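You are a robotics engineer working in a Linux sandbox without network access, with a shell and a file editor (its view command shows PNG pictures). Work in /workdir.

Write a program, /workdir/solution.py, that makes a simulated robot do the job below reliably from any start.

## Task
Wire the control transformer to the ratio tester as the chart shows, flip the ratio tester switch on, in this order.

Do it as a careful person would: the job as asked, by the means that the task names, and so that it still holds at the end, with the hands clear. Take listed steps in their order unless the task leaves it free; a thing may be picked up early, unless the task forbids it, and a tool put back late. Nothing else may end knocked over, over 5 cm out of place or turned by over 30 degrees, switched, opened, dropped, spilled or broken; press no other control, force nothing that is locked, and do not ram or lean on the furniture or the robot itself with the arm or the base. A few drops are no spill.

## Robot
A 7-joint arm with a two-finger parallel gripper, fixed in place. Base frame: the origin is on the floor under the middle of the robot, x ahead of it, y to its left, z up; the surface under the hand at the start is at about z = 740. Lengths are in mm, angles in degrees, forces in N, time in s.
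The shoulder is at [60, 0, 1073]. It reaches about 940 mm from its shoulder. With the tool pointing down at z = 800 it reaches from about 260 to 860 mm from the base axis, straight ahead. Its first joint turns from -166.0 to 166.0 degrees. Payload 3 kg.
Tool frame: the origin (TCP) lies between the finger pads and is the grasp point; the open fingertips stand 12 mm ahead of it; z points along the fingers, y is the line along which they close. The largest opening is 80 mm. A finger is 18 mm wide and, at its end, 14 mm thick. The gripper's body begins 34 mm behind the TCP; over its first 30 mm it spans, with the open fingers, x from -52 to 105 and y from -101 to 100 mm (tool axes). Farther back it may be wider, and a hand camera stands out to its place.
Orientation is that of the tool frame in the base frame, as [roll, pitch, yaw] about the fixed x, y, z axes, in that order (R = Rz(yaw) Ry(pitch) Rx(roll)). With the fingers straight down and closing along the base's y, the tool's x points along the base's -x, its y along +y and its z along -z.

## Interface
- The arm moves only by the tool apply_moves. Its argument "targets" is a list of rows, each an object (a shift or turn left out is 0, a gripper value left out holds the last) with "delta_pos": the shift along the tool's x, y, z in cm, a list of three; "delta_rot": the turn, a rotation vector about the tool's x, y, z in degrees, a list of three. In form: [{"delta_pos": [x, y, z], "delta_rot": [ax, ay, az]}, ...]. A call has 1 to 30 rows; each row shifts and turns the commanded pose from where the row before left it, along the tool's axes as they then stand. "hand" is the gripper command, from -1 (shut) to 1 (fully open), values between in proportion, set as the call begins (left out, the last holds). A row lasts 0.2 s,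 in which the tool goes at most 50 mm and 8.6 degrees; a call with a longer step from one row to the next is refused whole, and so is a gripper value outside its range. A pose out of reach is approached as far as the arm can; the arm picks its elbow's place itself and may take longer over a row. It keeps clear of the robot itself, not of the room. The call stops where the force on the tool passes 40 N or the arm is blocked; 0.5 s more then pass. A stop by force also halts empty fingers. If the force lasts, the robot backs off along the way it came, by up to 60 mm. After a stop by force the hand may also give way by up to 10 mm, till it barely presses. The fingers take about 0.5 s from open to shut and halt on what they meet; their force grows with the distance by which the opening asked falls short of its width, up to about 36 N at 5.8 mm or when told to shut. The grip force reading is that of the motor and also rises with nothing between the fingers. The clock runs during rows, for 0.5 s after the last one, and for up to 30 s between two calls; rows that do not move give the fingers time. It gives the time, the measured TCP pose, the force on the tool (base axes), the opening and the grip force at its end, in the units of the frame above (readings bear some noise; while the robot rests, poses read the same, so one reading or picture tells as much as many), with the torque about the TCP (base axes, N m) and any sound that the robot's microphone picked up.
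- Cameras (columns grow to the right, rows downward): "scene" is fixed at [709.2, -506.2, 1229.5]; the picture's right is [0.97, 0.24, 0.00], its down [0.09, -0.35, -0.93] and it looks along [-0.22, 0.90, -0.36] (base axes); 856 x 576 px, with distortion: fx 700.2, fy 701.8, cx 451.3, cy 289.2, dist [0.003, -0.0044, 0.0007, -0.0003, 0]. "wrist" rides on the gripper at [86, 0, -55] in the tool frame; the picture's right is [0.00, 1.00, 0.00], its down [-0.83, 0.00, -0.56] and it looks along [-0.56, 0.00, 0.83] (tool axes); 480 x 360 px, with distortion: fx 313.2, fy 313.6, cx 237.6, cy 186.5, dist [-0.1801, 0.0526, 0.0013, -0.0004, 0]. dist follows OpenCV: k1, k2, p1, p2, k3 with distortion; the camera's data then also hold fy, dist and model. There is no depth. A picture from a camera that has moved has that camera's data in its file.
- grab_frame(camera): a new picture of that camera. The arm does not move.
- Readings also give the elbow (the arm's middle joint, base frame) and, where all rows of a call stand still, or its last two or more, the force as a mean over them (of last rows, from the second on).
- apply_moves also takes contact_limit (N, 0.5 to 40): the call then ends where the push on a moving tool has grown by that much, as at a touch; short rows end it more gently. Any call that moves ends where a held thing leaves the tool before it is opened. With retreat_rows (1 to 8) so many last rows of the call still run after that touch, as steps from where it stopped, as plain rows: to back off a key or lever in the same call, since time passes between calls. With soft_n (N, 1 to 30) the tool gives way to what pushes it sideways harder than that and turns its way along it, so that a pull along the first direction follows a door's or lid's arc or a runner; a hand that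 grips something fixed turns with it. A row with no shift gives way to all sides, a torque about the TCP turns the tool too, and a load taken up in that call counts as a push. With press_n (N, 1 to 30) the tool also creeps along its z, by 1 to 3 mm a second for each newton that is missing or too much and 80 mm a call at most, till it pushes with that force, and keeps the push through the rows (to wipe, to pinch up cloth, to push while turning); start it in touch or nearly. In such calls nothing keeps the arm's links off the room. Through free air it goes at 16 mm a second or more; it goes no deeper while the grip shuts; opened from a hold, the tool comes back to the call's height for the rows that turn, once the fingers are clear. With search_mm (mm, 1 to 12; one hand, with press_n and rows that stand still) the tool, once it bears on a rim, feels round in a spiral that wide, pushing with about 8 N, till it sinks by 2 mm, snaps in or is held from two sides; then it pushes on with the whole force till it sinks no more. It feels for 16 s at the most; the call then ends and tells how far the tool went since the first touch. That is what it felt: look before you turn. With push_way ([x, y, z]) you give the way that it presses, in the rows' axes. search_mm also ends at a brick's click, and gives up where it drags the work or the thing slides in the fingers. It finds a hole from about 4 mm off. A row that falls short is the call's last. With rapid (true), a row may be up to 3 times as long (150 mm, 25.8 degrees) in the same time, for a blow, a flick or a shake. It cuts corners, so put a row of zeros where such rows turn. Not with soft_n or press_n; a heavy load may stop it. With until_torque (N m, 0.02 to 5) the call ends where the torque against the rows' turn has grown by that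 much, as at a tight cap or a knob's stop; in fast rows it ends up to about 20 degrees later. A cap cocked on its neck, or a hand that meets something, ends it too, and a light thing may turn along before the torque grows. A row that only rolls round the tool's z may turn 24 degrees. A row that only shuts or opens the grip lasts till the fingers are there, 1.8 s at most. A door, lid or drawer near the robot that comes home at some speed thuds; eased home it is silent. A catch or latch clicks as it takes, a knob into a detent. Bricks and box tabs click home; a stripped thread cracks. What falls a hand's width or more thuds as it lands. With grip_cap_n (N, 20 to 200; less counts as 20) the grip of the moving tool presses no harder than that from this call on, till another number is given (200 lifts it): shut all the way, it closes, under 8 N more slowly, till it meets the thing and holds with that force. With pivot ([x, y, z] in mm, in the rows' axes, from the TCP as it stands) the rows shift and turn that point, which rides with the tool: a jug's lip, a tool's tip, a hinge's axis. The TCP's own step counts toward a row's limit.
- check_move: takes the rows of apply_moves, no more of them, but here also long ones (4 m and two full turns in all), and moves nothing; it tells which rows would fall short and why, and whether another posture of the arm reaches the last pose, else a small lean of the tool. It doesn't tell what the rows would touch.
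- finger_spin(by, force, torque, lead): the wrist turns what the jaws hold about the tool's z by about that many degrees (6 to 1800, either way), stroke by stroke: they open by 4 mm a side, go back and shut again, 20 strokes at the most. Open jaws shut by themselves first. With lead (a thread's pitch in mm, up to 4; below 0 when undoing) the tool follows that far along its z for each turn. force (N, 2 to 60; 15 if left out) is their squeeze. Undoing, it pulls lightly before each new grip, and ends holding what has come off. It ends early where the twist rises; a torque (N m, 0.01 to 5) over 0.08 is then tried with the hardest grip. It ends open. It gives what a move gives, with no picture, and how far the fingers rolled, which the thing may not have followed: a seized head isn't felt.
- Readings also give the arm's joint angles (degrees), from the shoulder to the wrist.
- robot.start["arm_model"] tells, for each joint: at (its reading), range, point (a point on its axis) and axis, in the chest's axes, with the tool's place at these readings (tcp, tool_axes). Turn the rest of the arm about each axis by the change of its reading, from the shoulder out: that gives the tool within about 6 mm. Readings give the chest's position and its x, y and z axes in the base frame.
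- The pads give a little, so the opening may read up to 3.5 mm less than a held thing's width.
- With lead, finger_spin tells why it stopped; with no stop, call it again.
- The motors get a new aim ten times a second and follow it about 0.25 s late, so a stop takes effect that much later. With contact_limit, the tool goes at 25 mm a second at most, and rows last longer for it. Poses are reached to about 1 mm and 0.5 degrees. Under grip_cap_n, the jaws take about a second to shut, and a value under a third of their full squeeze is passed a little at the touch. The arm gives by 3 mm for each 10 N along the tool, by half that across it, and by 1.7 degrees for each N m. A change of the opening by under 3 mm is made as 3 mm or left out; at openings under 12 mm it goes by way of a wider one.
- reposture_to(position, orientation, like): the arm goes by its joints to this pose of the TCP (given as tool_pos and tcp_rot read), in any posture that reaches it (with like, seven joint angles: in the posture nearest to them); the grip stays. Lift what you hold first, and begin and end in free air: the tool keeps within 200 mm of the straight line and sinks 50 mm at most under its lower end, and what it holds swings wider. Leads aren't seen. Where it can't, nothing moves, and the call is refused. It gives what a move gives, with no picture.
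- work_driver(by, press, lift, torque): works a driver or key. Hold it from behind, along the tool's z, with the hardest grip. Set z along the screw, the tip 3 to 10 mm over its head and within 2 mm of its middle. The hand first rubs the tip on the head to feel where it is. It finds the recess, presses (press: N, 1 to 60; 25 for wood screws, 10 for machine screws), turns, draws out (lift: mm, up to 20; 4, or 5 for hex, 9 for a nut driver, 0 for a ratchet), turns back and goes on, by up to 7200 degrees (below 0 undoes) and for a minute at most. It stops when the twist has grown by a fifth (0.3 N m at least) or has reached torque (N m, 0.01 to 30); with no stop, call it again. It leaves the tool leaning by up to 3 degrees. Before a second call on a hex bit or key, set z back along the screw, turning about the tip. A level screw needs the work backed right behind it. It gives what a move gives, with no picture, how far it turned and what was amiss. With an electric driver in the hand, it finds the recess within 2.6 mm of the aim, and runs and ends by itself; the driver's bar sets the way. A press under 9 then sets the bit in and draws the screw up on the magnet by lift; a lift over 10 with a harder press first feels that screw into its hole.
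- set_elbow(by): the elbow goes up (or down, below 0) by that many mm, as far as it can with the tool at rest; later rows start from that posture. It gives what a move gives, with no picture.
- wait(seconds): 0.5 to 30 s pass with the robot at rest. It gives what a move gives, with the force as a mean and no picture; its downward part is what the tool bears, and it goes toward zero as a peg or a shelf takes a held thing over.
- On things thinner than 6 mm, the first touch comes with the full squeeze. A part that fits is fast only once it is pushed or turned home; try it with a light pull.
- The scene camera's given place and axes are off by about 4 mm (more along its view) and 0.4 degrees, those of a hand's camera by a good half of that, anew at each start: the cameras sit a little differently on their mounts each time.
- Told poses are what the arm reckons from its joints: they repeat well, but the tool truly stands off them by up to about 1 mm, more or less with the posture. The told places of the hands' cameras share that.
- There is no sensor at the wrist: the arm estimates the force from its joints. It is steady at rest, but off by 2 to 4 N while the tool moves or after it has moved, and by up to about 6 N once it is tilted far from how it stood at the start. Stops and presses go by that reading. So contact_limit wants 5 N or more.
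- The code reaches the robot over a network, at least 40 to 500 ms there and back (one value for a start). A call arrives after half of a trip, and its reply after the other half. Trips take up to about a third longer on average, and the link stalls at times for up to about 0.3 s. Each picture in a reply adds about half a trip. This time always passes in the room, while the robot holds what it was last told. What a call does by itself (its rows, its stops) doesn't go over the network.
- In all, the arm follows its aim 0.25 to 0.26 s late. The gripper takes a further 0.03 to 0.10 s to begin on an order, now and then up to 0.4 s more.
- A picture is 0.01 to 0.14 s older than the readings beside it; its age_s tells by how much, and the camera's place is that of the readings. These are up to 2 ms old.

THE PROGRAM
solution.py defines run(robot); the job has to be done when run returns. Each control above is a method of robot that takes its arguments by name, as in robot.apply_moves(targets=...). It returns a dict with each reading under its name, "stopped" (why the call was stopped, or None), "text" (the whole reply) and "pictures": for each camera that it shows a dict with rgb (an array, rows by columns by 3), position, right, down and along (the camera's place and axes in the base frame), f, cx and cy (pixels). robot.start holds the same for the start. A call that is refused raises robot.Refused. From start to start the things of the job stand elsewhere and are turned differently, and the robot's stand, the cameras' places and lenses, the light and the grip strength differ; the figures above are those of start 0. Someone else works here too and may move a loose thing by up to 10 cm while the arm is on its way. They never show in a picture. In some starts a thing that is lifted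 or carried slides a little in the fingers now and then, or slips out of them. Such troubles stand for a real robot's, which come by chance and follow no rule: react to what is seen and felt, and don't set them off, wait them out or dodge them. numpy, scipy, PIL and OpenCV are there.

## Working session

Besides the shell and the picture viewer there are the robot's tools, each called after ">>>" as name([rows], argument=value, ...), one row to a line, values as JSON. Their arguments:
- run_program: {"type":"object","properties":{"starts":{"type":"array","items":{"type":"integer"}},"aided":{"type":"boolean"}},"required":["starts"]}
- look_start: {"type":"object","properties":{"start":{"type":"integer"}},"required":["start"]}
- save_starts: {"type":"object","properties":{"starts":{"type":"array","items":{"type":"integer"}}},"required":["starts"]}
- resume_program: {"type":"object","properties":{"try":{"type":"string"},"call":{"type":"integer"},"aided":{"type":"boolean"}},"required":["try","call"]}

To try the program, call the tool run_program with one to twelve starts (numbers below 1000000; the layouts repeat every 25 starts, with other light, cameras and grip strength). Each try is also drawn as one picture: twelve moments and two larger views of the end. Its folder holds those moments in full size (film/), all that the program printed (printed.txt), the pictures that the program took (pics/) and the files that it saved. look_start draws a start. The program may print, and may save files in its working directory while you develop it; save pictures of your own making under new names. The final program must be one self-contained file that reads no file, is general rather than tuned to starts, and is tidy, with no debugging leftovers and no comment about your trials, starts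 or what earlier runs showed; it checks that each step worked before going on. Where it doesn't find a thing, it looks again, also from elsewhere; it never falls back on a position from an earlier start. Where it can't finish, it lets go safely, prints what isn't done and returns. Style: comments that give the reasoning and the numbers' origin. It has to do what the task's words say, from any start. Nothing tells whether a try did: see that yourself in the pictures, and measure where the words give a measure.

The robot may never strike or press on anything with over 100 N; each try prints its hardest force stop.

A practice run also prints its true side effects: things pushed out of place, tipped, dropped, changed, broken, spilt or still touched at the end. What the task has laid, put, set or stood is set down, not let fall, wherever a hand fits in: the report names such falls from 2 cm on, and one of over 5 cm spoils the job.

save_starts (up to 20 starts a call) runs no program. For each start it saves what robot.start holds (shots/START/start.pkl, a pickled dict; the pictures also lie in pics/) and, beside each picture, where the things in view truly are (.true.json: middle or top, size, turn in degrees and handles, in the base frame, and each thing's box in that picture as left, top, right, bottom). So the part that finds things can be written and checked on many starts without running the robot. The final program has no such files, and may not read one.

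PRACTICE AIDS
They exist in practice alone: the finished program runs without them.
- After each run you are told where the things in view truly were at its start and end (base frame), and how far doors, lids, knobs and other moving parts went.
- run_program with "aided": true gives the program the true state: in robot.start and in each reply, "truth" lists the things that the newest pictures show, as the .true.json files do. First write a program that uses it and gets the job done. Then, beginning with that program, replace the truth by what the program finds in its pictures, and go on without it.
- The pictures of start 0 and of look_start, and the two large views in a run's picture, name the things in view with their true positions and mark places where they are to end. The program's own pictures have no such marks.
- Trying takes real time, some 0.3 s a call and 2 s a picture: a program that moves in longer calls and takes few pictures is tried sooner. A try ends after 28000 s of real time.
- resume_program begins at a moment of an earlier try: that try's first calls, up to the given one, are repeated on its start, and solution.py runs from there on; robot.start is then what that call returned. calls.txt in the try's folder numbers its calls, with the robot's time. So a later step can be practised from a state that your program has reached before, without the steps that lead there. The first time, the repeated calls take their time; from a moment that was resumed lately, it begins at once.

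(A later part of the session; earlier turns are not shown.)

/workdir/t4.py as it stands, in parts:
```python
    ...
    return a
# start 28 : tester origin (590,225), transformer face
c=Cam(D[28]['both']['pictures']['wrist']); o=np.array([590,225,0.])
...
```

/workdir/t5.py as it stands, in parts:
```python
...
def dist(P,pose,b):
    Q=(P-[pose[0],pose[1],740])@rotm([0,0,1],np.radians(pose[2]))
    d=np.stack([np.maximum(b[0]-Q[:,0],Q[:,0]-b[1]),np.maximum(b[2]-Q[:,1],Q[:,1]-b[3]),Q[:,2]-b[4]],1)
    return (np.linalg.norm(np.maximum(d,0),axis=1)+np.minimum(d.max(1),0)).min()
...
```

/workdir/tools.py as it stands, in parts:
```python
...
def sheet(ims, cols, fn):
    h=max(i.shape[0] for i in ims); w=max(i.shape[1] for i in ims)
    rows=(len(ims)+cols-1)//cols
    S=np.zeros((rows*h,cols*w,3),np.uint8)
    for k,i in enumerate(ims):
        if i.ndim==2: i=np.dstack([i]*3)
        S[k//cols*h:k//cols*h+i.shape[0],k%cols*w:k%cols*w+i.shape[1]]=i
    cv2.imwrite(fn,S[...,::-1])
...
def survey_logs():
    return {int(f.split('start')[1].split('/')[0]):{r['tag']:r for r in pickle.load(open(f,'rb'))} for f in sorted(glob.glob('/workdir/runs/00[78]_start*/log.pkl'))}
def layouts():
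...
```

```bash
cd /workdir && cat > src/a_head.py <<'E'
"""Wires a control transformer to a ratio tester with four test leads and switches the tester on.

The wrist camera finds the two instruments and the plugs. Each plug is pinched by its sides, carried
round the front of the instruments, lined up on its socket from a close picture and pushed in till it
snaps. Only when all eight plugs are seen to be home is the switch pushed over.

Lengths are in mm, angles in degrees, forces in N. A "local" frame has f ahead, l to the left and z up.
"""
import itertools
from collections import namedtuple

import cv2
import numpy as np
from scipy.spatial.transform import Rotation

# ---------------------------------------------------------------------------------------------------
# The job and its things. Sizes were measured in calibrated wrist pictures; places are always looked for.
# ---------------------------------------------------------------------------------------------------

# The chart "RATIO TEST T120": lead colour -> (tester socket, transformer socket).
CHART = {"red": ("H1", "230 V"), "black": ("H2", "N"), "yellow": ("X1", "24 V"), "blue": ("X2", "0 V")}

TABLE = 740.0               # height of the bench top
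SOCKET_Z = TABLE + 50.0     # both socket rows
PLUG_Z = TABLE + 6.5        # axis of a lying plug, whose body is 13 mm square
PLUG_NOSE = 13.0            # from a plug's middle to its body's front, which meets the panel when home
PLUG_TIP = 27.0             # ... and to the tip of its pin

# Instruments as boxes (f0, f1, l0, l1, top) about the middle of the socket panel, f pointing inwards.
# The first box is the one that is recognised by its paint.
TESTER = dict(name="tester", paint="slate", painted_front=False,
              sockets={"H1": 60.0, "H2": 20.0, "X1": -20.0, "X2": -60.0},
              boxes=[(0, 170, -98, 98, TABLE + 100),       # case
                     (32, 68, -62, -48, TABLE + 131),      # switch lever, either way
                     (70, 100, -120, 120, TABLE + 8),      # bolted feet
                     (280, 480, -360, 90, TABLE + 300)])   # the chart on its stand behind it
TRANSFORMER = dict(name="transformer", paint="brown", painted_front=True,
                   sockets={"230 V": 75.0, "N": 41.0, "0 V": -6.0, "12 V": -40.0, "24 V": -74.0},
                   boxes=[(0, 20, -95, 95, TABLE + 96),    # terminal panel
                          (20, 140, -45, 45, TABLE + 100), # coil
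                          (63, 113, -50, 50, TABLE + 124), # core
                          (20, 150, -66, 66, TABLE + 5)])  # base plate
LEVER = (50.0, -55.0, TABLE + 102)      # the switch's pivot in the tester's frame


class Trouble(Exception):
    """A step did not work; the caller looks again and retries."""


# ---------------------------------------------------------------------------------------------------
# Geometry
# ---------------------------------------------------------------------------------------------------

UP = np.array([0.0, 0.0, 1.0])


def turn(axis, degrees):
    """Rotation matrix about a unit axis."""
    x, y, z = axis
    cross = np.array([[0, -z, y], [z, 0, -x], [-y, x, 0]])
    angle = np.radians(degrees)
    return np.eye(3) + np.sin(angle) * cross + (1 - np.cos(angle)) * cross @ cross


def way(heading):
    """Level unit vector(s) for heading(s)."""
    angle = np.radians(heading)
    return np.stack([np.cos(angle), np.sin(angle), np.zeros_like(angle)], -1)


def heading_of(vector):
    return float(np.degrees(np.arctan2(vector[1], vector[0])))


def wrap(angle):
    return (angle + 180.0) % 360.0 - 180.0


def at_height(point, z):
    return np.array([point[0], point[1], z], float)


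def apart(a, b):
    """Distance in plan."""
    return float(np.hypot(a[0] - b[0], a[1] - b[1]))


def grid(*axes):
    """All combinations of the values along the axes, as rows."""
    return np.stack(np.meshgrid(*axes, indexing="ij"), -1).reshape(-1, len(axes)).astype(float)


def place(local, poses):
    """Local points (n, 3) or (m, n, 3) in the base frame, for m poses given as rows of x, y, heading."""
    ahead = way(poses[:, 2:3])
    left = way(poses[:, 2:3] + 90)
    origin = poses[:, None, :] * [1, 1, 0]
    return origin + local[..., :1] * ahead + local[..., 1:2] * left + local[..., 2:] * UP


def climb(score, pose, step, rounds):
    """Raises score(poses) over x, y, heading on a small grid that follows the best and then halves."""
    pose, offsets = np.array(pose, float), grid(*[(0, -1, 1)] * 3) * step
    for _ in range(rounds):
        for _ in range(8):
            values = score(pose + offsets)
            best = int(np.argmax(values))
            pose = pose + offsets[best]
            if best == 0:
                break
        offsets = offsets / 2
    return pose, float(values[best])


def sample(layer, xy):
    """Interpolated values of a picture at (column, row) places of any shape; 0 outside it."""
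    flat = np.asarray(xy, np.float32).reshape(-1, 2)
    padded = np.resize(flat, (len(flat) // 1024 + 1, 1024, 2))    # remap takes under 32768 in a row
    values = cv2.remap(layer, padded, None, cv2.INTER_LINEAR, borderValue=0)
    return values.reshape(-1, *layer.shape[2:])[:len(flat)].reshape(xy.shape[:-1] + layer.shape[2:])


def disc(diameter):
    return cv2.getStructuringElement(cv2.MORPH_ELLIPSE, (diameter, diameter))


def peak(response):
    """Column and row of a picture's maximum, to a fraction of a pixel (by a parabola each way)."""
    row, column = np.add(np.unravel_index(np.argmax(response[1:-1, 1:-1]), np.subtract(response.shape, 2)), 1)

    def vertex(before, at, after):
        return np.clip((after - before) / max(2 * (2 * at - before - after), 1e-9), -1, 1)

    return np.array([column + vertex(*response[row, column - 1:column + 2]),
                     row + vertex(*response[row - 1:row + 2, column])])


class Instrument:
    """The tester or the transformer at a pose (x, y, heading) of its panel's middle."""

    def __init__(self, model, pose):
        self.model, self.name, self.sockets = model, model["name"], model["sockets"]
        self.pose = np.array(pose, float)
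        self.plugged = set()

    @property
    def heading(self):
        return self.pose[2]

    def point(self, f, l, z):
        return place(np.array([[f, l, z]], float), self.pose[None])[0, 0]

    def local(self, points):
        return (points - self.pose * [1, 1, 0]) @ turn(UP, self.heading)

    def plug_box(self, socket):
        """Body and strain relief of a plug that is home."""
        return -41, 0, self.sockets[socket] - 7, self.sockets[socket] + 7, SOCKET_Z + 7

    def boxes(self):
        return self.model["boxes"] + [self.plug_box(socket) for socket in self.plugged]

    def distance(self, points, boxes=None):
        """Distance from the points to the nearest box; below 0 inside one."""
        f, l, z = self.local(points).T
        nearest = np.inf
        for f0, f1, l0, l1, top in self.boxes() if boxes is None else boxes:
            gaps = np.stack([np.maximum(f0 - f, f - f1), np.maximum(l0 - l, l - l1), z - top])
            outside = np.sqrt((np.maximum(gaps, 0) ** 2).sum(0))
            nearest = min(nearest, (outside + np.minimum(gaps.max(0), 0)).min())
        return float(nearest)

    def hides(self, eye, points, margin):
        """Whether the line of sight from the eye to each point passes through a box grown by the margin."""
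        eye, rays = self.local(eye), self.local(points) - self.local(eye) + 1e-9
        hidden = np.zeros(points.shape[:-1], bool)
        for f0, f1, l0, l1, top in self.boxes():
            floor = SOCKET_Z - 7 if f1 <= 0 else TABLE      # one sees under an inserted plug
            near = (np.array([f0, l0, floor]) - margin - eye) / rays
            far = (np.array([f1, l1, top]) + margin - eye) / rays
            enter, leave = np.minimum(near, far).max(-1), np.maximum(near, far).min(-1)
            hidden |= (enter < leave) & (enter < 1) & (leave > 0)
        return hidden
E
cat > src/b_view.py <<'E'


# ---------------------------------------------------------------------------------------------------
# Pictures
# ---------------------------------------------------------------------------------------------------

class View:
    """A wrist picture, its camera, and its colours relative to the grey-white bench top."""

    def __init__(self, picture, tool, opening, mount_error, white):
        self.tool_at, self.tool_axes = tool
        self.eye = np.array(picture["position"], float) + self.tool_axes @ mount_error
        u, _, vt = np.linalg.svd(np.array([picture["right"], picture["down"], picture["along"]], float))
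        self.axes = u @ vt
        self.matrix = np.array([[picture["f"], 0, picture["cx"]],
                                [0, picture.get("fy", picture["f"]), picture["cy"]], [0, 0, 1]], float)
        self.dist = np.array(picture.get("dist", np.zeros(5)), float)
        raw = cv2.GaussianBlur(picture["rgb"].astype(np.float32), (0, 0), 0.6)
        self.free = self.outside_fingers(raw.shape[:2], opening)
        self.white = self.bench_colour(raw, white)
        self.rgb = raw / self.white

    def outside_fingers(self, shape, opening):
        """1 where the picture shows the room, 0 on the fingers (their outline, grown by 2 mm)."""
        free = np.ones(shape, np.float32)
        for side in (-1, 1):
            for inner, outer, zs in ((-2, 16, (-8, 14)), (4, 30, (-24, -8)), (4, 16, (-8, 0))):
                corners = grid((-12, 12), side * (opening / 2 + np.array([inner, outer])), zs)
                outline = self.project(self.tool_at + corners @ self.tool_axes.T)
                cv2.fillConvexPoly(free, cv2.convexHull(np.int32(outline)), 0)
        return free

    def bench_colour(self, raw, before):
        """The brighter of the nearly grey pixels are bench top; with too few, the last estimate holds."""
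        pixels = raw[self.free > 0][::7]
        cast = pixels / (np.float32([1, 1, 1]) if before is None else before)
        grey = pixels[cast.min(1) > (0.68 if before is None else 0.85) * cast.max(1)]
        if before is not None and len(grey) < 0.25 * len(pixels):
            return before
        return np.median(grey[grey.sum(1) >= np.percentile(grey.sum(1), 40)], 0)

    def project(self, points):
        seen = (np.asarray(points, np.float32) - np.float32(self.eye)) @ np.float32(self.axes.T)
        depth = np.maximum(seen[..., 2], 1)
        # The lens model holds only near the picture; places far outside it must stay outside.
        x, y = np.clip(seen[..., 0] / depth, -1.6, 1.6), np.clip(seen[..., 1] / depth, -1.6, 1.6)
        k1, k2, p1, p2, k3 = self.dist.tolist()
        r2 = x * x + y * y
        radial = 1 + r2 * (k1 + r2 * (k2 + r2 * k3))
        (fx, _, cx), (_, fy, cy) = self.matrix[:2].tolist()
        return np.stack([fx * (x * radial + 2 * p1 * x * y + p2 * (r2 + 2 * x * x)) + cx,
                         fy * (y * radial + p1 * (r2 + 2 * y * y) + 2 * p2 * x * y) + cy], -1)

    def ray(self, pixel):
        x, y = cv2.undistortPointsIter(np.array(pixel, float).reshape(1, 1, 2), self.matrix, self.dist,
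                                       None, None, (cv2.TERM_CRITERIA_COUNT, 30, 0)).ravel()
        ray = np.array([x, y, 1]) @ self.axes
        return ray / np.linalg.norm(ray)

    def drop(self, ray, z):
        """Where a line of sight comes down to height z."""
        return self.eye + ray * (z - self.eye[2]) / min(ray[2], -0.1)

    def colours(self, points):
        return sample(self.rgb, self.project(points))

    def shows(self, points):
        return sample(self.free, self.project(points)) > 0.99


def paint(rgb, name):
    """How much a colour (bench top = 1, 1, 1) looks like a paint, from 0 to 1.

    Lit from above they read: red (1.1, .34, .3), yellow (1.3, 1.1, .3), blue (.33, .55, .95), black
    (.33, .33, .33), brown (.62, .38, .27), slate (.57, .66, .77). Ratios to the brightest channel
    are used, as shade changes them little.
    """
    bright = np.maximum(rgb.max(-1), 1e-3)
    r, g, b = np.moveaxis(rgb, -1, 0) / np.maximum(bright, 0.25)

    def ramp(value, zero, one):
        return np.clip((value - zero) / (one - zero), 0, 1)

    if name == "red":       # the second term keeps out the orange-brown of wood and stains
        return ramp(r - g - 1.5 * np.maximum(g - b, 0), 0.1, 0.55) * ramp(bright, 0.3, 0.55)
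    if name == "yellow":
        return ramp(np.minimum(r, g) - b - np.maximum(r - g, 0), 0.05, 0.42) * ramp(bright, 0.4, 0.7)
    if name == "blue":
        return ramp(b - r, 0.15, 0.6) * ramp(bright, 0.3, 0.5)
    if name == "brown":
        return (ramp(r - g, 0.05, 0.28) * ramp(r - g, 0.62, 0.5) * ramp(g - b, 0.3, 0.2)
                * ramp(bright, 1.0, 0.8))
    if name == "slate":
        return ramp(b - r, 0.08, 0.2) * ramp(b - r, 0.6, 0.45) * ramp(rgb[..., 0], 0.85, 0.7)
    grey = ramp(np.ptp(rgb, axis=-1), 0.3, 0.17)
    if name == "black":
        return ramp(bright, 0.75, 0.42) * grey
    return ramp(bright, 0.4, 0.55) * grey       # bare bench top


def mount_error(view):
    """The camera's true place minus its told place, in tool axes, from a picture of the open fingers.

    Each dark pad ends in a wedge on its white finger. The wedge's point is a fixed spot of the hand and
    shows the same on any background, so the lines of sight to the two points meet at the camera.
    """
    grey = np.log(view.rgb.mean(-1) + 0.06)
    row, column = np.mgrid[-30:31, -30:31].astype(np.float32)
    across = column - np.where(row < 0, -0.48 * row, 0.60 * row)       # the two edges' slopes
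    wedge = -across * np.exp(-across ** 2 / 4.5) * ((abs(row) > 4) & (abs(row) < 27))
    normal, right_side = np.zeros((3, 3)), np.zeros(3)
    for side in (-1, 1):
        spot = view.tool_at + view.tool_axes @ [9.2, side * 48.7, -6.3]
        u, v = np.int32(view.project(spot)) - 28                       # search 8 mm each way
        response = cv2.filter2D(grey, -1, np.ascontiguousarray(wedge[:, ::-side]))
        ray = view.ray(peak(response[v:v + 57, u:u + 57]) + [u, v])
        across_ray = np.eye(3) - np.outer(ray, ray)
        normal += across_ray
        right_side += across_ray @ spot
    return (np.linalg.solve(normal, right_side) - view.eye) @ view.tool_axes


def outline_score(view, layer, model, poses, reach):
    """For each pose: how well the paint ends along the painted box's outline, 1 for all of it.

    An edge is part of the outline if just one of its two faces is painted and turned to the camera.
    The paint is compared `reach` mm to either side of it, square to the line of sight.
    """
    f0, f1, l0, l1, top = model["boxes"][0]
    low, high = np.array([f0, l0, TABLE], float), np.array([f1, l1, top], float)
    spots, faces = [], []
    for a, b in itertools.combinations(range(3), 2):
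        along = 3 - a - b
        for sign_a, sign_b in itertools.product((-1, 1), repeat=2):
            for share in np.linspace(0.15, 0.85, 4 + int(high[along] - low[along]) // 30):
                spot = low + share * (high - low)
                spot[a], spot[b] = (high if sign_a > 0 else low)[a], (high if sign_b > 0 else low)[b]
                spots.append(spot)
                faces.append([np.eye(3)[a] * sign_a, np.eye(3)[b] * sign_b])
    spots, faces = np.array(spots), np.array(faces)
    offset = view.eye - poses * [1, 1, 0]
    eye = np.stack([(offset * way(poses[:, 2])).sum(1), (offset * way(poses[:, 2] + 90)).sum(1), offset[:, 2]], 1)
    sight = eye[:, None] - spots
    shown = np.einsum("psk,sfk->psf", sight, faces) > 0
    shown &= model["painted_front"] | (faces[..., 0] >= 0)
    outward = np.cross(np.cross(faces[:, 0], faces[:, 1]), sight)
    other_face = np.where(shown[..., :1], faces[:, 1], faces[:, 0])
    outward *= (np.sign((outward * other_face).sum(-1)) * reach / np.linalg.norm(outward, axis=-1))[..., None]
    inner, outer = view.project(place(spots - outward, poses)), view.project(place(spots + outward, poses))
    on_outline = shown[..., 0] != shown[..., 1]
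    step = (sample(layer, inner) - sample(layer, outer)) * sample(view.free, inner) * sample(view.free, outer)
    return (step * on_outline).sum(1) / np.maximum(on_outline.sum(1), 1)


def fit_instrument(view, model, pose):
    """Fits an instrument's outline near a pose; gives the pose and its score."""
    layer = np.float32(paint(view.rgb, model["paint"]))
    for reach, blur in ((8, 2.5), (2.5, 1.0)):
        soft = cv2.GaussianBlur(layer, (0, 0), blur)
        pose, score = climb(lambda poses: outline_score(view, soft, model, poses, reach), pose,
                            np.array([0.5, 0.5, 0.35]) * reach, 3)
    return pose, score


def search_instrument(view, model, shoulder):
    """The best pose of an instrument in the whole picture, with its panel turned towards the robot."""
    layer = np.float32(paint(view.rgb, model["paint"]))
    f0, f1, _, _, top = model["boxes"][0]
    step = 10 if f1 - f0 < 50 else 16           # about half the painted box's thickness, at the most
    tops = grid(np.arange(-600, 601, step), np.arange(-600, 601, step), [top]) + at_height(view.eye, 0)
    tops = tops[sample(cv2.blur(layer, (5, 5)) * view.free, view.project(tops)) > 0.35]
    if not len(tops):
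        return None, 0.0
    tops = tops[::len(tops) // 700 + 1]
    facing = np.degrees(np.arctan2(tops[:, 1] - shoulder[1], tops[:, 0] - shoulder[0]))
    soft, guesses = cv2.GaussianBlur(layer, (0, 0), 3), []
    for skew in range(-63, 64, 9):
        poses = tops - way(facing + skew) * (f0 + f1) / 2
        poses[:, 2] = facing + skew
        scores = outline_score(view, soft, model, poses, step)
        guesses.append((scores.max(), poses[np.argmax(scores)]))
    guesses.sort(key=lambda guess: -guess[0])
    return max((fit_instrument(view, model, pose) for _, pose in guesses[:3]), key=lambda fit: fit[1])


def find_socket(view, instrument, socket):
    """The middle of a socket near its expected place and its contrast with the panel, 0 to 1.

    The panel is redrawn as seen from the front, at 0.5 mm a pixel, and searched for a 16 mm disc that
    differs from it. The line of sight to that disc is then cut with the sockets' known height.
    """
    centre = instrument.point(0, instrument.sockets[socket], SOCKET_Z)
    left = way(instrument.heading + 90)
    offsets = np.arange(-48, 49) / 2
    points = centre + offsets[None, :, None] * left + offsets[:, None, None] * UP
    if not view.shows(points[32:65, 32:65]).all():
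        return centre, 0.0
    patch = np.log(view.colours(points) + 0.05)
    panel = np.median(patch[:64, 20:-20][view.shows(points[:64, 20:-20])], 0)
    differs = np.float32(np.minimum(np.linalg.norm(patch - panel, axis=-1) / 0.55, 1))
    radius = np.hypot(*np.meshgrid(offsets[24:-24], offsets[24:-24]))
    inside, ring = radius < 7.7, (radius > 8.2) & (radius < 12)
    response = cv2.filter2D(differs, -1, np.float32(inside / inside.sum() - ring / ring.sum()))
    window = response[24:-24, 36:-36]           # 12 mm up and down, 6 mm to the sides
    sideways, upwards = (peak(window) - [12, 24]) / 2
    ray = centre + sideways * left + upwards * UP - view.eye
    return view.drop(ray / np.linalg.norm(ray), SOCKET_Z), float(window.max())
E
cat > tv.py <<'E'
from tools import *; import time,sys
for f in ('a_head','b_view'): exec(open(f'src/{f}.py').read())
D=survey_logs(); L=layouts(); SH=np.array([60,0,1073.])
def tool(s): return np.array(s['tool_pos']),Rotation.from_euler('xyz',s['tcp_rot'],degrees=True).as_matrix()
def views(k):
    r=D[k]['sweep']; v=View(r['pictures']['wrist'],tool(r['state']),80,np.zeros(3),None); e=mount_error(v); w=v.white; out={}
    for t,r in D[k].items():
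        out[t]=View(r['pictures']['wrist'],tool(r['state']),r['state']['width'],e,w); w=out[t].white
    return out,e
def err(p,t):
    d=(np.array(p)-t); return np.r_[d[:2]@way(t[2])[:2],d[:2]@way(t[2]+90)[:2],d[2]]
E
cat > t11.py <<'E'
from tv import *
np.set_printoptions(precision=1,suppress=True,linewidth=200)
E={}
for k in D:
    V,e=views(k); l=L[k%25]; s=f'{k} {e} '; t0=time.time()
    for tag in ('sweep','both','mid'):
        for m,tr in ((TESTER,l['tester']),(TRANSFORMER,l['trafo'])):
            p,sc=search_instrument(V[tag],m,SH)
            s+=f'| {sc:.2f} '+(str(err(p,tr)) if p is not None else '')
            if p is not None: E.setdefault((tag,m['name']),[]).append(err(p,tr))
    print(s,round(time.time()-t0,1))
for k in E: print(k,np.median(E[k],0),np.percentile(abs(np.array(E[k])-np.median(E[k],0)),80,axis=0))
E
python t11.py
```

```text
25 [ 0.9 -2.7  1.5] | 0.26 [-507.1 -291.4    0.3]| 0.74 [ 1.8 -0.4 -0. ]| 0.66 [ 0.4 -0.5 -0.2]| 0.81 [ 2.5 -0.9 -0. ]| 0.37 [-0.  -0.9 -0.1]| 0.84 [ 0.4 -1.1 -0.1] 1.4
26 [-1.4  0.6  3.8] | 0.40 [-0.9 -3.3  0.6]| 0.80 [ 1.7 -1.2 -0.1]| 0.62 [ 0.1 -1.8 -0.2]| 0.79 [ 2.4 -0.7  0.2]| 0.38 [ 0.1 -0.1 -0.3]| 0.67 [ 1.1 -0.3  0.4] 1.3
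27 [-0.7  0.9 -4.5] | 0.35 [-4.2 -1.5  2. ]| 0.74 [-1.2 -0.9  0.6]| 0.59 [-1.2 -1.1  0.2]| 0.83 [ 1.1 -2.2  0.6]| 0.36 [0.4 1.  0.2]| 0.69 [ 1.2 -0.3  0.3] 1.3
28 [-3.4 -1.7  0.2] | 0.60 [-0.3 -6.   3.3]| 0.61 [ 3.5  1.  -0.4]| 0.60 [-0.5 -0.9  0.2]| 0.85 [ 3.  -0.2  0. ]| 0.13 [-70.5 -13.3   7.7]| 0.65 [ 1.9 -0.5 -0.2] 1.3
29 [ 0.7 -0.7  0.1] | 0.56 [ 2.  -9.   2.9]| 0.71 [ 3.8  0.1 -0.5]| 0.69 [ 1.6 -1.5 -0.6]| 0.89 [ 3.2 -0.2 -0.3]| 0.14 [-74.1 -21.3   9.9]| 0.65 [ 0.5  0.2 -0.2] 1.4
30 [ 0.4 -1.4  1. ] | 0.58 [ 2.4 -6.8  3.3]| 0.56 [ 4.4 -0.9 -0.4]| 0.57 [ 1.6 -1.5  0.6]| 0.71 [ 3.9 -1.1 -0.3]| 0.15 [-70.5 -14.1   6.8]| 0.55 [ 0.9 -1.7  0.3] 1.4
31 [-1.1  1.4  2.3] | 0.21 [-505.8 -358.9   -0.1]| 0.65 [ 2.7 -1.2  1.1]| 0.47 [  1.  -10.    3.5]| 0.93 [ 3.2 -1.2  0.7]| 0.10 [-32.8  76.1 -34. ]| 0.76 [ 0.  -0.3  0.6] 1.5
32 [-0.6 -1.   1.8] | 0.31 [-505.7 -248.    -0.2]| 0.62 [4.5 2.6 0. ]| 0.59 [ 1.9 -0.6 -0.1]| 0.89 [ 3.8  0.6 -0. ]| 0.33 [-0.5 -1.5  0.1]| 0.62 [ 1.4 -1.5 -0.2] 1.4
33 [-0.9 -1.4  2.9] | 0.18 [-435.9 -250.   -90.2]| 0.54 [ 0.7  1.  -0.8]| 0.70 [ 0.5  0.9 -0.1]| 0.74 [ 0.6  1.7 -0.2]| 0.41 [-0.4  0.8 -0.4]| 0.53 [-1.8  0.6 -0. ] 1.5
34 [-2.3 -0.   4.4] | 0.22 [-525.6 -245.    -0.1]| 0.54 [ 1.2  0.2 -1.3]| 0.55 [ 2.2 -1.1  0.4]| 0.85 [ 2.4 -0.6 -0.1]| 0.34 [ 0.5 -1.3 -0.1]| 0.57 [ 0.6 -1.2 -0.2] 1.4
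35 [-2.5  1.3  1.9] | 0.17 [-221.4 -715.9  -94. ]| 0.71 [ 1.6  0.2 -0.9]| 0.59 [ 1.1 -0.7  0.1]| 0.78 [ 1.8 -1.2  0.3]| 0.10 [-44.7 -19.3  13.2]| 0.75 [ 0.5 -1.5  0.3] 1.4
36 [ 1.3  3.8 -2.1] | 0.08 [-68.1 -76.1  19.4]| 0.17 [-66.2 -62.6  68.5]| 0.47 [ 1.7 -7.2  3.4]| 0.76 [ 3.  -0.9  0.1]| 0.11 [-0.3 75.2  9.2]| 0.56 [0.2 0.5 0.2] 1.4
37 [-1.   2.8  1.2] | 0.29 [-502.1 -542.8    9. ]| 0.76 [ 0.2 -2.4 -0.1]| 0.54 [-0.9 -9.9  2.6]| 0.90 [ 2.2 -1.3 -0.4]| 0.10 [-56.9  53.7 -22.6]| 0.71 [-0.1  0.7 -0.2] 1.3
38 [-2.4  1.7  2.8] | 0.37 [-0.3 -1.   0.7]| 0.56 [ 1.4  0.7 -0.8]| 0.66 [ 0.3 -0.1 -0.2]| 0.82 [ 0.3  1.1 -0.4]| 0.38 [-0.6  0.1 -0.3]| 0.69 [-1.7  0.8 -0.2] 1.4
39 [ 2.8  0.4 -9.8] | 0.28 [-525.4 -250.9   -0.2]| 0.44 [ 2.9 -0.1  1.7]| 0.47 [ -1.7 -10.1   3.4]| 0.85 [ 1.6 -0.3  0.2]| 0.38 [ 1.   0.1 -0.3]| 0.76 [1.  0.3 0.2] 1.4
40 [ 0.8 -0.4 -0.3] | 0.23 [ 3.6 33.5  0.5]| 0.76 [ 3.4  0.5 -0.3]| 0.57 [ 2.1  0.1 -0.5]| 0.90 [ 2.6  0.9 -0.4]| 0.31 [-0.3 -0.   0.2]| 0.71 [-0.2  1.7 -0.6] 1.3
41 [ 0.8  0.3 -2.8] | 0.25 [-446.6 -446.7  -80.4]| 0.75 [ 2.7 -1.7  0.3]| 0.49 [ -0.8 -10.2   3.4]| 0.81 [ 3.5 -1.8  0.5]| 0.13 [-1.  79.1  2.6]| 0.93 [1.1 0.  0.4] 1.3
42 [ 2.3 -1.9  4.5] | 0.36 [ 4.6 -1.   2.1]| 0.74 [ 5.5  0.7 -0.1]| 0.66 [ 2.1 -0.8 -0.2]| 0.91 [ 3.5  0.8 -0.6]| 0.39 [ 0.9 -0.7 -0.3]| 0.71 [ 1.  -0.6 -0.9] 1.3
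43 [-0.8 -2.   2.4] | 0.16 [-499.8 -537.     5. ]| 0.75 [ 1.1 -0.8  1. ]| 0.60 [ 0.5 -0.9  0.1]| 0.90 [ 2.5 -0.4  0.7]| 0.16 [-69.9 -61.9  88.6]| 0.70 [ 1.  -0.1  0.3] 1.3
44 [ 0.2  1.6 -1.9] | 0.19 [-434.3 -255.9  -90.5]| 0.65 [ 0.4 -0.6 -0. ]| 0.47 [ 0.  -9.1  3.4]| 0.77 [ 2.2 -2.   0.2]| 0.36 [-0.1  1.5  0.3]| 0.69 [0.2 0.  0.2] 1.5
45 [-1.1 -0.2  2.4] | 0.42 [-0.3  0.4  0.6]| 0.59 [1.7 2.  0.1]| 0.69 [0.1 0.7 0. ]| 0.75 [2.3 1.5 0.4]| 0.41 [-1.2 -0.2 -0.3]| 0.39 [-0.  -0.1  0.8] 1.4
46 [ 0.1 -1.8  1.8] | 0.35 [2.6 0.4 1.7]| 0.77 [ 2.8  2.2 -0.5]| 0.57 [2.2 0.6 0.1]| 0.89 [ 2.9  2.  -0.4]| 0.34 [-0.3 -1.2 -0.3]| 0.77 [ 0.4 -0.5 -0.5] 1.3
47 [ 1.6 -1.1 -4.3] | 0.14 [-437.6 -384.3  -60.9]| 0.21 [-41.   11.8 -27.4]| 0.45 [ -0.7 -10.2   3.6]| 0.84 [ 2.2  0.3 -0.1]| 0.11 [-4.  78.2  6.5]| 0.82 [-1.1  2.6  0.1] 1.5
49 [ 0.7 -1.  -4.2] | 0.18 [-525.7 -225.    -0.3]| 0.64 [2.6 1.2 0.1]| 0.58 [ 0.6  0.9 -0.2]| 0.83 [ 1.8  0.9 -0.2]| 0.30 [ 1.1 -0.7 -0.1]| 0.69 [ 2.   0.2 -0.5] 1.4
('sweep', 'tester') [-327.9 -235.     0.5] [328.5 235.4  35.9]
('sweep', 'transformer') [ 1.8  0.1 -0.1] [2.7 1.9 1.1]
('both', 'tester') [ 0.5 -1.   0.1] [1.6 8.4 3.3]
('both', 'transformer') [ 2.5 -0.3 -0. ] [1.2 1.6 0.4]
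('mid', 'tester') [-0.5 -0.1  0. ] [49.1 57.   9.5]
('mid', 'transformer') [ 0.5 -0.1  0. ] [1.1 1.2 0.5]
```

```bash
cd /workdir && cat > t12.py <<'E'
from tv import *
ims=[]
for k,t in ((25,'sweep'),(31,'both'),(28,'mid'),(28,'sweep'),(36,'sweep'),(47,'sweep')):
    V,e=views(k); v=V[t]
    im=np.uint8(np.clip(v.rgb*170,0,255)); l=L[k%25]
    for m,p in ((TESTER,l['tester']),(TRANSFORMER,l['trafo'])):
        b=m['boxes'][0]; I=Instrument(m,p)
        for c in grid(b[:2],b[2:4],(740,b[4])): cv2.circle(im,tuple(np.int32(v.project(I.point(*c))).tolist()),2,(0,255,0),-1)
    ims+=[im,np.uint8(np.dstack([paint(v.rgb,'brown'),(1-v.free)*.3,paint(v.rgb,'slate')])*255)]
sheet(ims,4,'v/a.png')
E
python t12.py
```

```text
(no output)
```

View /workdir/v/a.png

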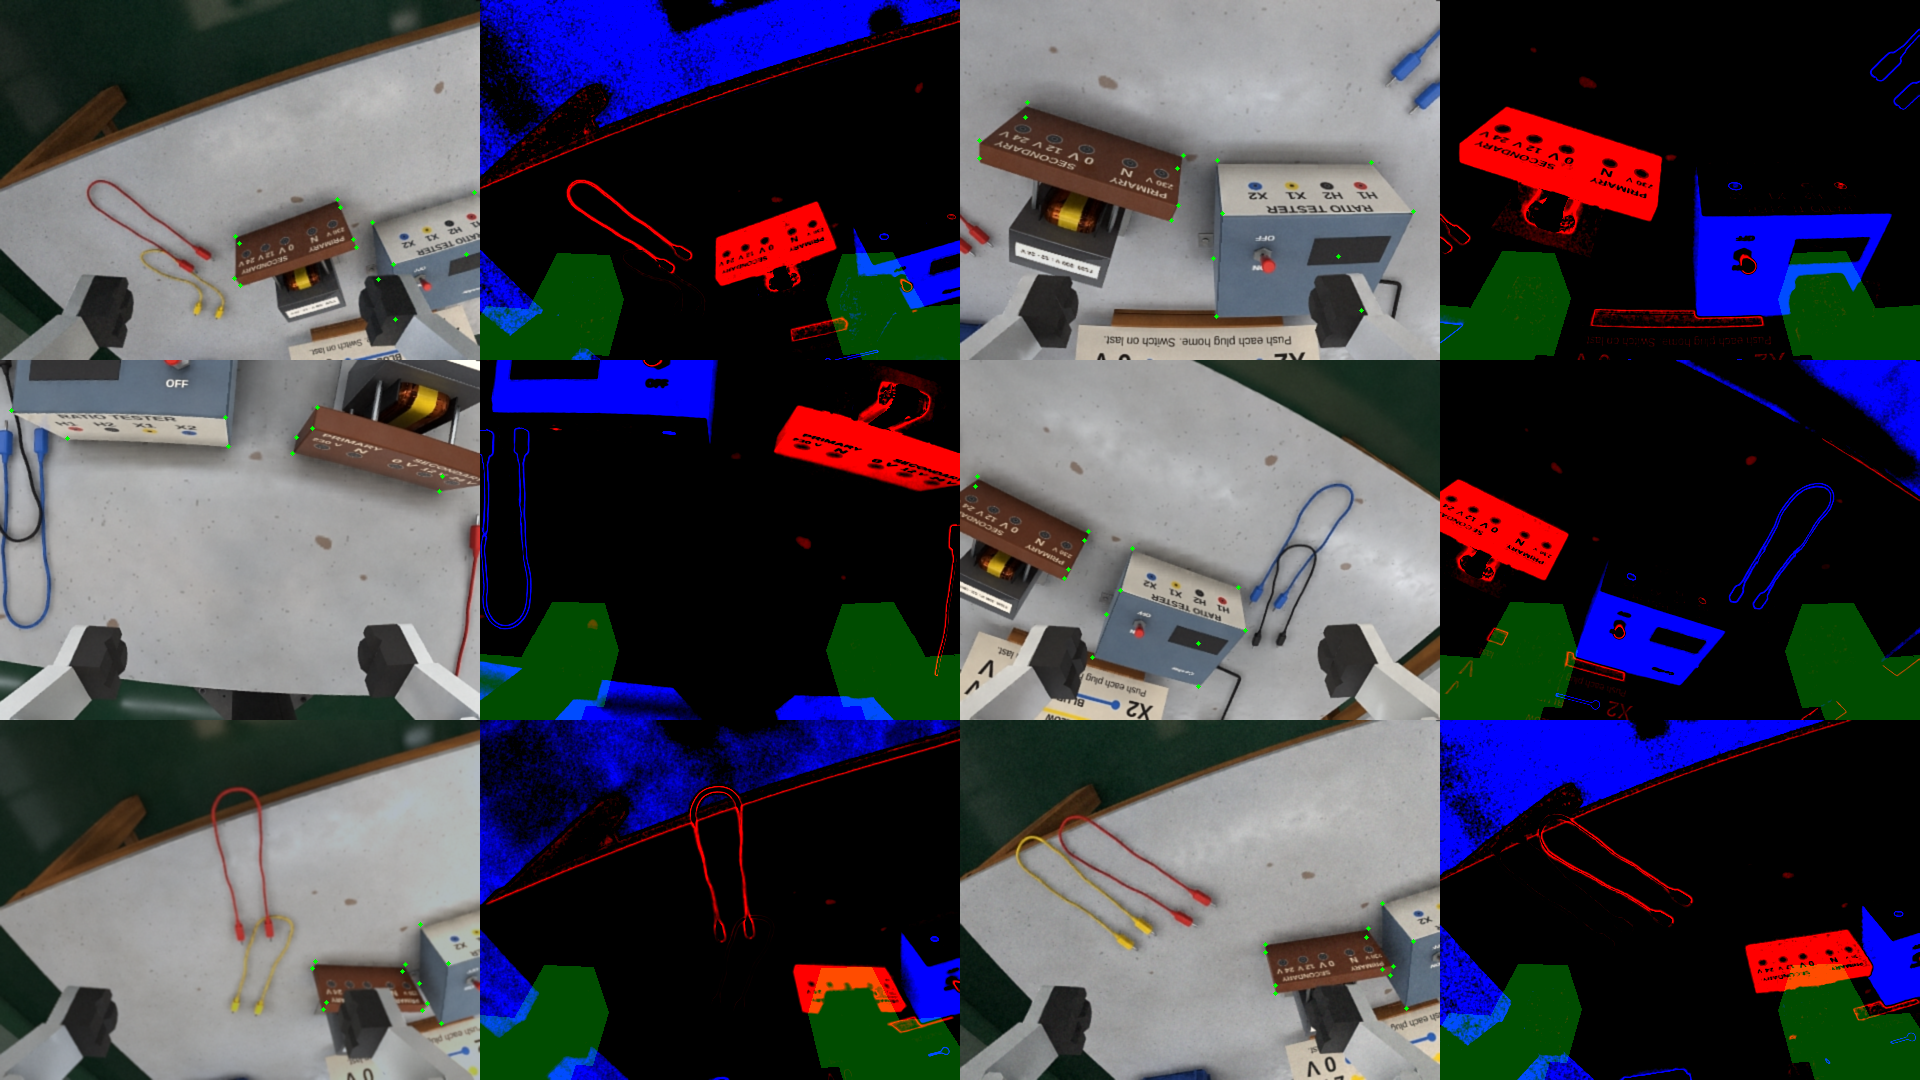

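```bash
cd /workdir && python - <<'E'
s=open('src/b_view.py').read()
s=s.replace("""        return ramp(b - r, 0.08, 0.2) * ramp(b - r, 0.6, 0.45) * ramp(rgb[..., 0], 0.85, 0.7)""",
"""        return (ramp(b - r, 0.06, 0.2) * ramp(b - r, 0.6, 0.45) * ramp(b - g, 0.01, 0.06)
                * ramp(rgb[..., 0], 0.85, 0.7) * ramp(bright, 0.3, 0.42))""")
s=s.replace("""((-2, 16, (-8, 14)), (4, 30, (-24, -8)), (4, 16, (-8, 0))):
                corners = grid((-12, 12),""","""((-1, 15, (-7, 13)), (6, 21, (-15, -6)), (10, 28, (-30, -14))):
                corners = grid((-10, 10),""").replace("grown by 2 mm","grown by 1 mm")
open('src/b_view.py','w').write(s)
E
cat > t13.py <<'E'
from tv import *
np.set_printoptions(precision=1,suppress=True,linewidth=200)
VV={k:views(k)[0] for k in D}
import copy
for m,key,tags in ((TESTER,'tester',('both','mid','tester','H2','left')),(TRANSFORMER,'trafo',('both','mid','sweep','right','tester'))):
    data=[(VV[k][t],cv2.GaussianBlur(np.float32(paint(VV[k][t].rgb,m['paint'])),(0,0),1.),np.array([L[k%25][key]])) for k in D for t in tags if t in VV[k]]
    m=copy.deepcopy(m); b=list(m['boxes'][0])
    def sc(b):
        m['boxes'][0]=b; return np.mean([outline_score(v,l,m,p,2.)[0] for v,l,p in data])
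    best=sc(b)
    for it in range(3):
        for i in range(5):
            for d in (.5,-.5):
                while True:
                    c=list(b); c[i]+=d; s=sc(c)
                    if s>best: best,b=s,c
                    else: break
    print(key,b,best)
# sockets
for m,key,tags in ((TESTER,'tester',('both','tester','mid','H2')),(TRANSFORMER,'trafo',('both','sweep','mid'))):
  for t in tags:
    for s in m['sockets']:
        out=[]
        for k in D:
            if t not in VV[k]: continue
            I=Instrument(m,L[k%25][key]); p,q=find_socket(VV[k][t],I,s)
            if q>0: out.append([*I.local(p)[:2],q*10])
        if out: print(t,s,len(out),np.median(out,0),np.std(out,0),np.round(np.min(out,0)[2],1))
E
python t13.py
```

```text
tester [0.5, 168.0, -98.5, 97.5, 840.0] 0.31044085572163266
trafo [1.5, 21.0, -94.0, 94.5, 836.5] 0.4335808176842947
both H1 24 [ 1.2 60.2  7.6] [1.1 1.1 0.3] 6.8
both H2 24 [ 1.1 19.9  8.1] [1.  1.  0.3] 7.4
both X1 24 [  1.  -20.4   6.7] [0.9 0.9 0.4] 5.9
both X2 24 [  1.  -60.6   7. ] [0.8 0.9 0.5] 5.7
tester H1 24 [ 1.3 60.   7.7] [0.8 0.7 0.4] 7.1
tester H2 24 [ 1.2 19.8  7.8] [0.7 0.7 0.3] 7.1
tester X1 24 [  1.2 -20.4   7.4] [0.7 0.7 0.4] 6.3
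tester X2 24 [  1.3 -60.7   7.2] [0.7 0.7 0.6] 5.5
mid H1 24 [-0.8 60.2  6.4] [0.9 1.  0.6] 5.0
mid H2 24 [-0.8 20.2  7.3] [0.9 0.9 0.4] 6.6
mid X1 24 [ -0.9 -19.8   4.9] [0.8 0.9 0.6] 3.9
mid X2 24 [ -0.8 -59.8   6.7] [0.8 0.9 0.5] 5.9
H2 H1 24 [-1.  60.2  8.7] [0.5 0.5 0.2] 7.9
H2 H2 24 [-0.9 19.8  9. ] [0.5 0.5 0.2] 8.6
H2 X1 24 [ -0.9 -20.3   8. ] [0.5 0.6 0.3] 7.1
both 230 V 24 [ 0.7 73.8  4.4] [1.1 1.  0.9] 2.3
both N 24 [ 0.1 39.7  4.4] [1.  1.1 0.8] 2.7
both 0 V 24 [ 1.  -6.4  4.2] [1. 1. 1.] 1.8
both 12 V 24 [  0.8 -40.8   4.1] [1.  1.2 1. ] 1.6
both 24 V 24 [  1.  -74.7   4.1] [1.2 1.6 1.2] 0.8
sweep 230 V 23 [ 0.1 73.7  4.3] [2.2 1.5 0.9] 2.0
sweep N 22 [ 0.1 40.1  3.9] [3.3 2.8 0.6] 2.6
sweep 0 V 23 [-0.5 -6.3  3.8] [2.  1.3 0.6] 2.8
sweep 12 V 23 [  0.3 -41.1   4. ] [1.5 1.5 0.6] 2.5
sweep 24 V 24 [  0.1 -74.5   4. ] [1.7 1.2 0.4] 3.2
mid 230 V 22 [ 1.  76.6  2.5] [2.1 2.8 1.3] 0.1
mid N 23 [ 1.9 37.2  4.1] [2.1 2.8 1.6] 0.4
mid 0 V 23 [ 1.4 -4.5  3. ] [2.  3.5 1.3] 0.1
mid 12 V 23 [  1.7 -41.2   3.3] [2.  2.5 1.8] 0.2
mid 24 V 23 [  1.4 -75.8   2.1] [1.9 4.2 1.8] 0.3
```

```bash
cd /workdir && cat > t14.py <<'E'
from tv import *
ims=[]
for k in (25,26,31,36,39,41,44,47):
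    V,e=views(k); I=Instrument(TRANSFORMER,L[k%25]['trafo'])
    for t in ('both','mid'):
        v=V[t]; l=np.arange(100,-100,-.5); z=np.arange(840,760,-.5)
        P=I.point(0,0,0)+l[None,:,None]*way(I.heading+90)+z[:,None,None]*UP
        c=v.colours(P); ims.append(np.uint8(np.clip(c*300,0,255)))
        ims.append(np.uint8(np.clip(((c[...,0]-c[...,2])/c.max(-1))*400,0,255)))
sheet(ims,4,'v/a.png')
E
python t14.py
```

```text
/workdir/t14.py:9: RuntimeWarning: invalid value encountered in divide
  ims.append(np.uint8(np.clip(((c[...,0]-c[...,2])/c.max(-1))*400,0,255)))
/workdir/t14.py:9: RuntimeWarning: invalid value encountered in cast
  ims.append(np.uint8(np.clip(((c[...,0]-c[...,2])/c.max(-1))*400,0,255)))
```

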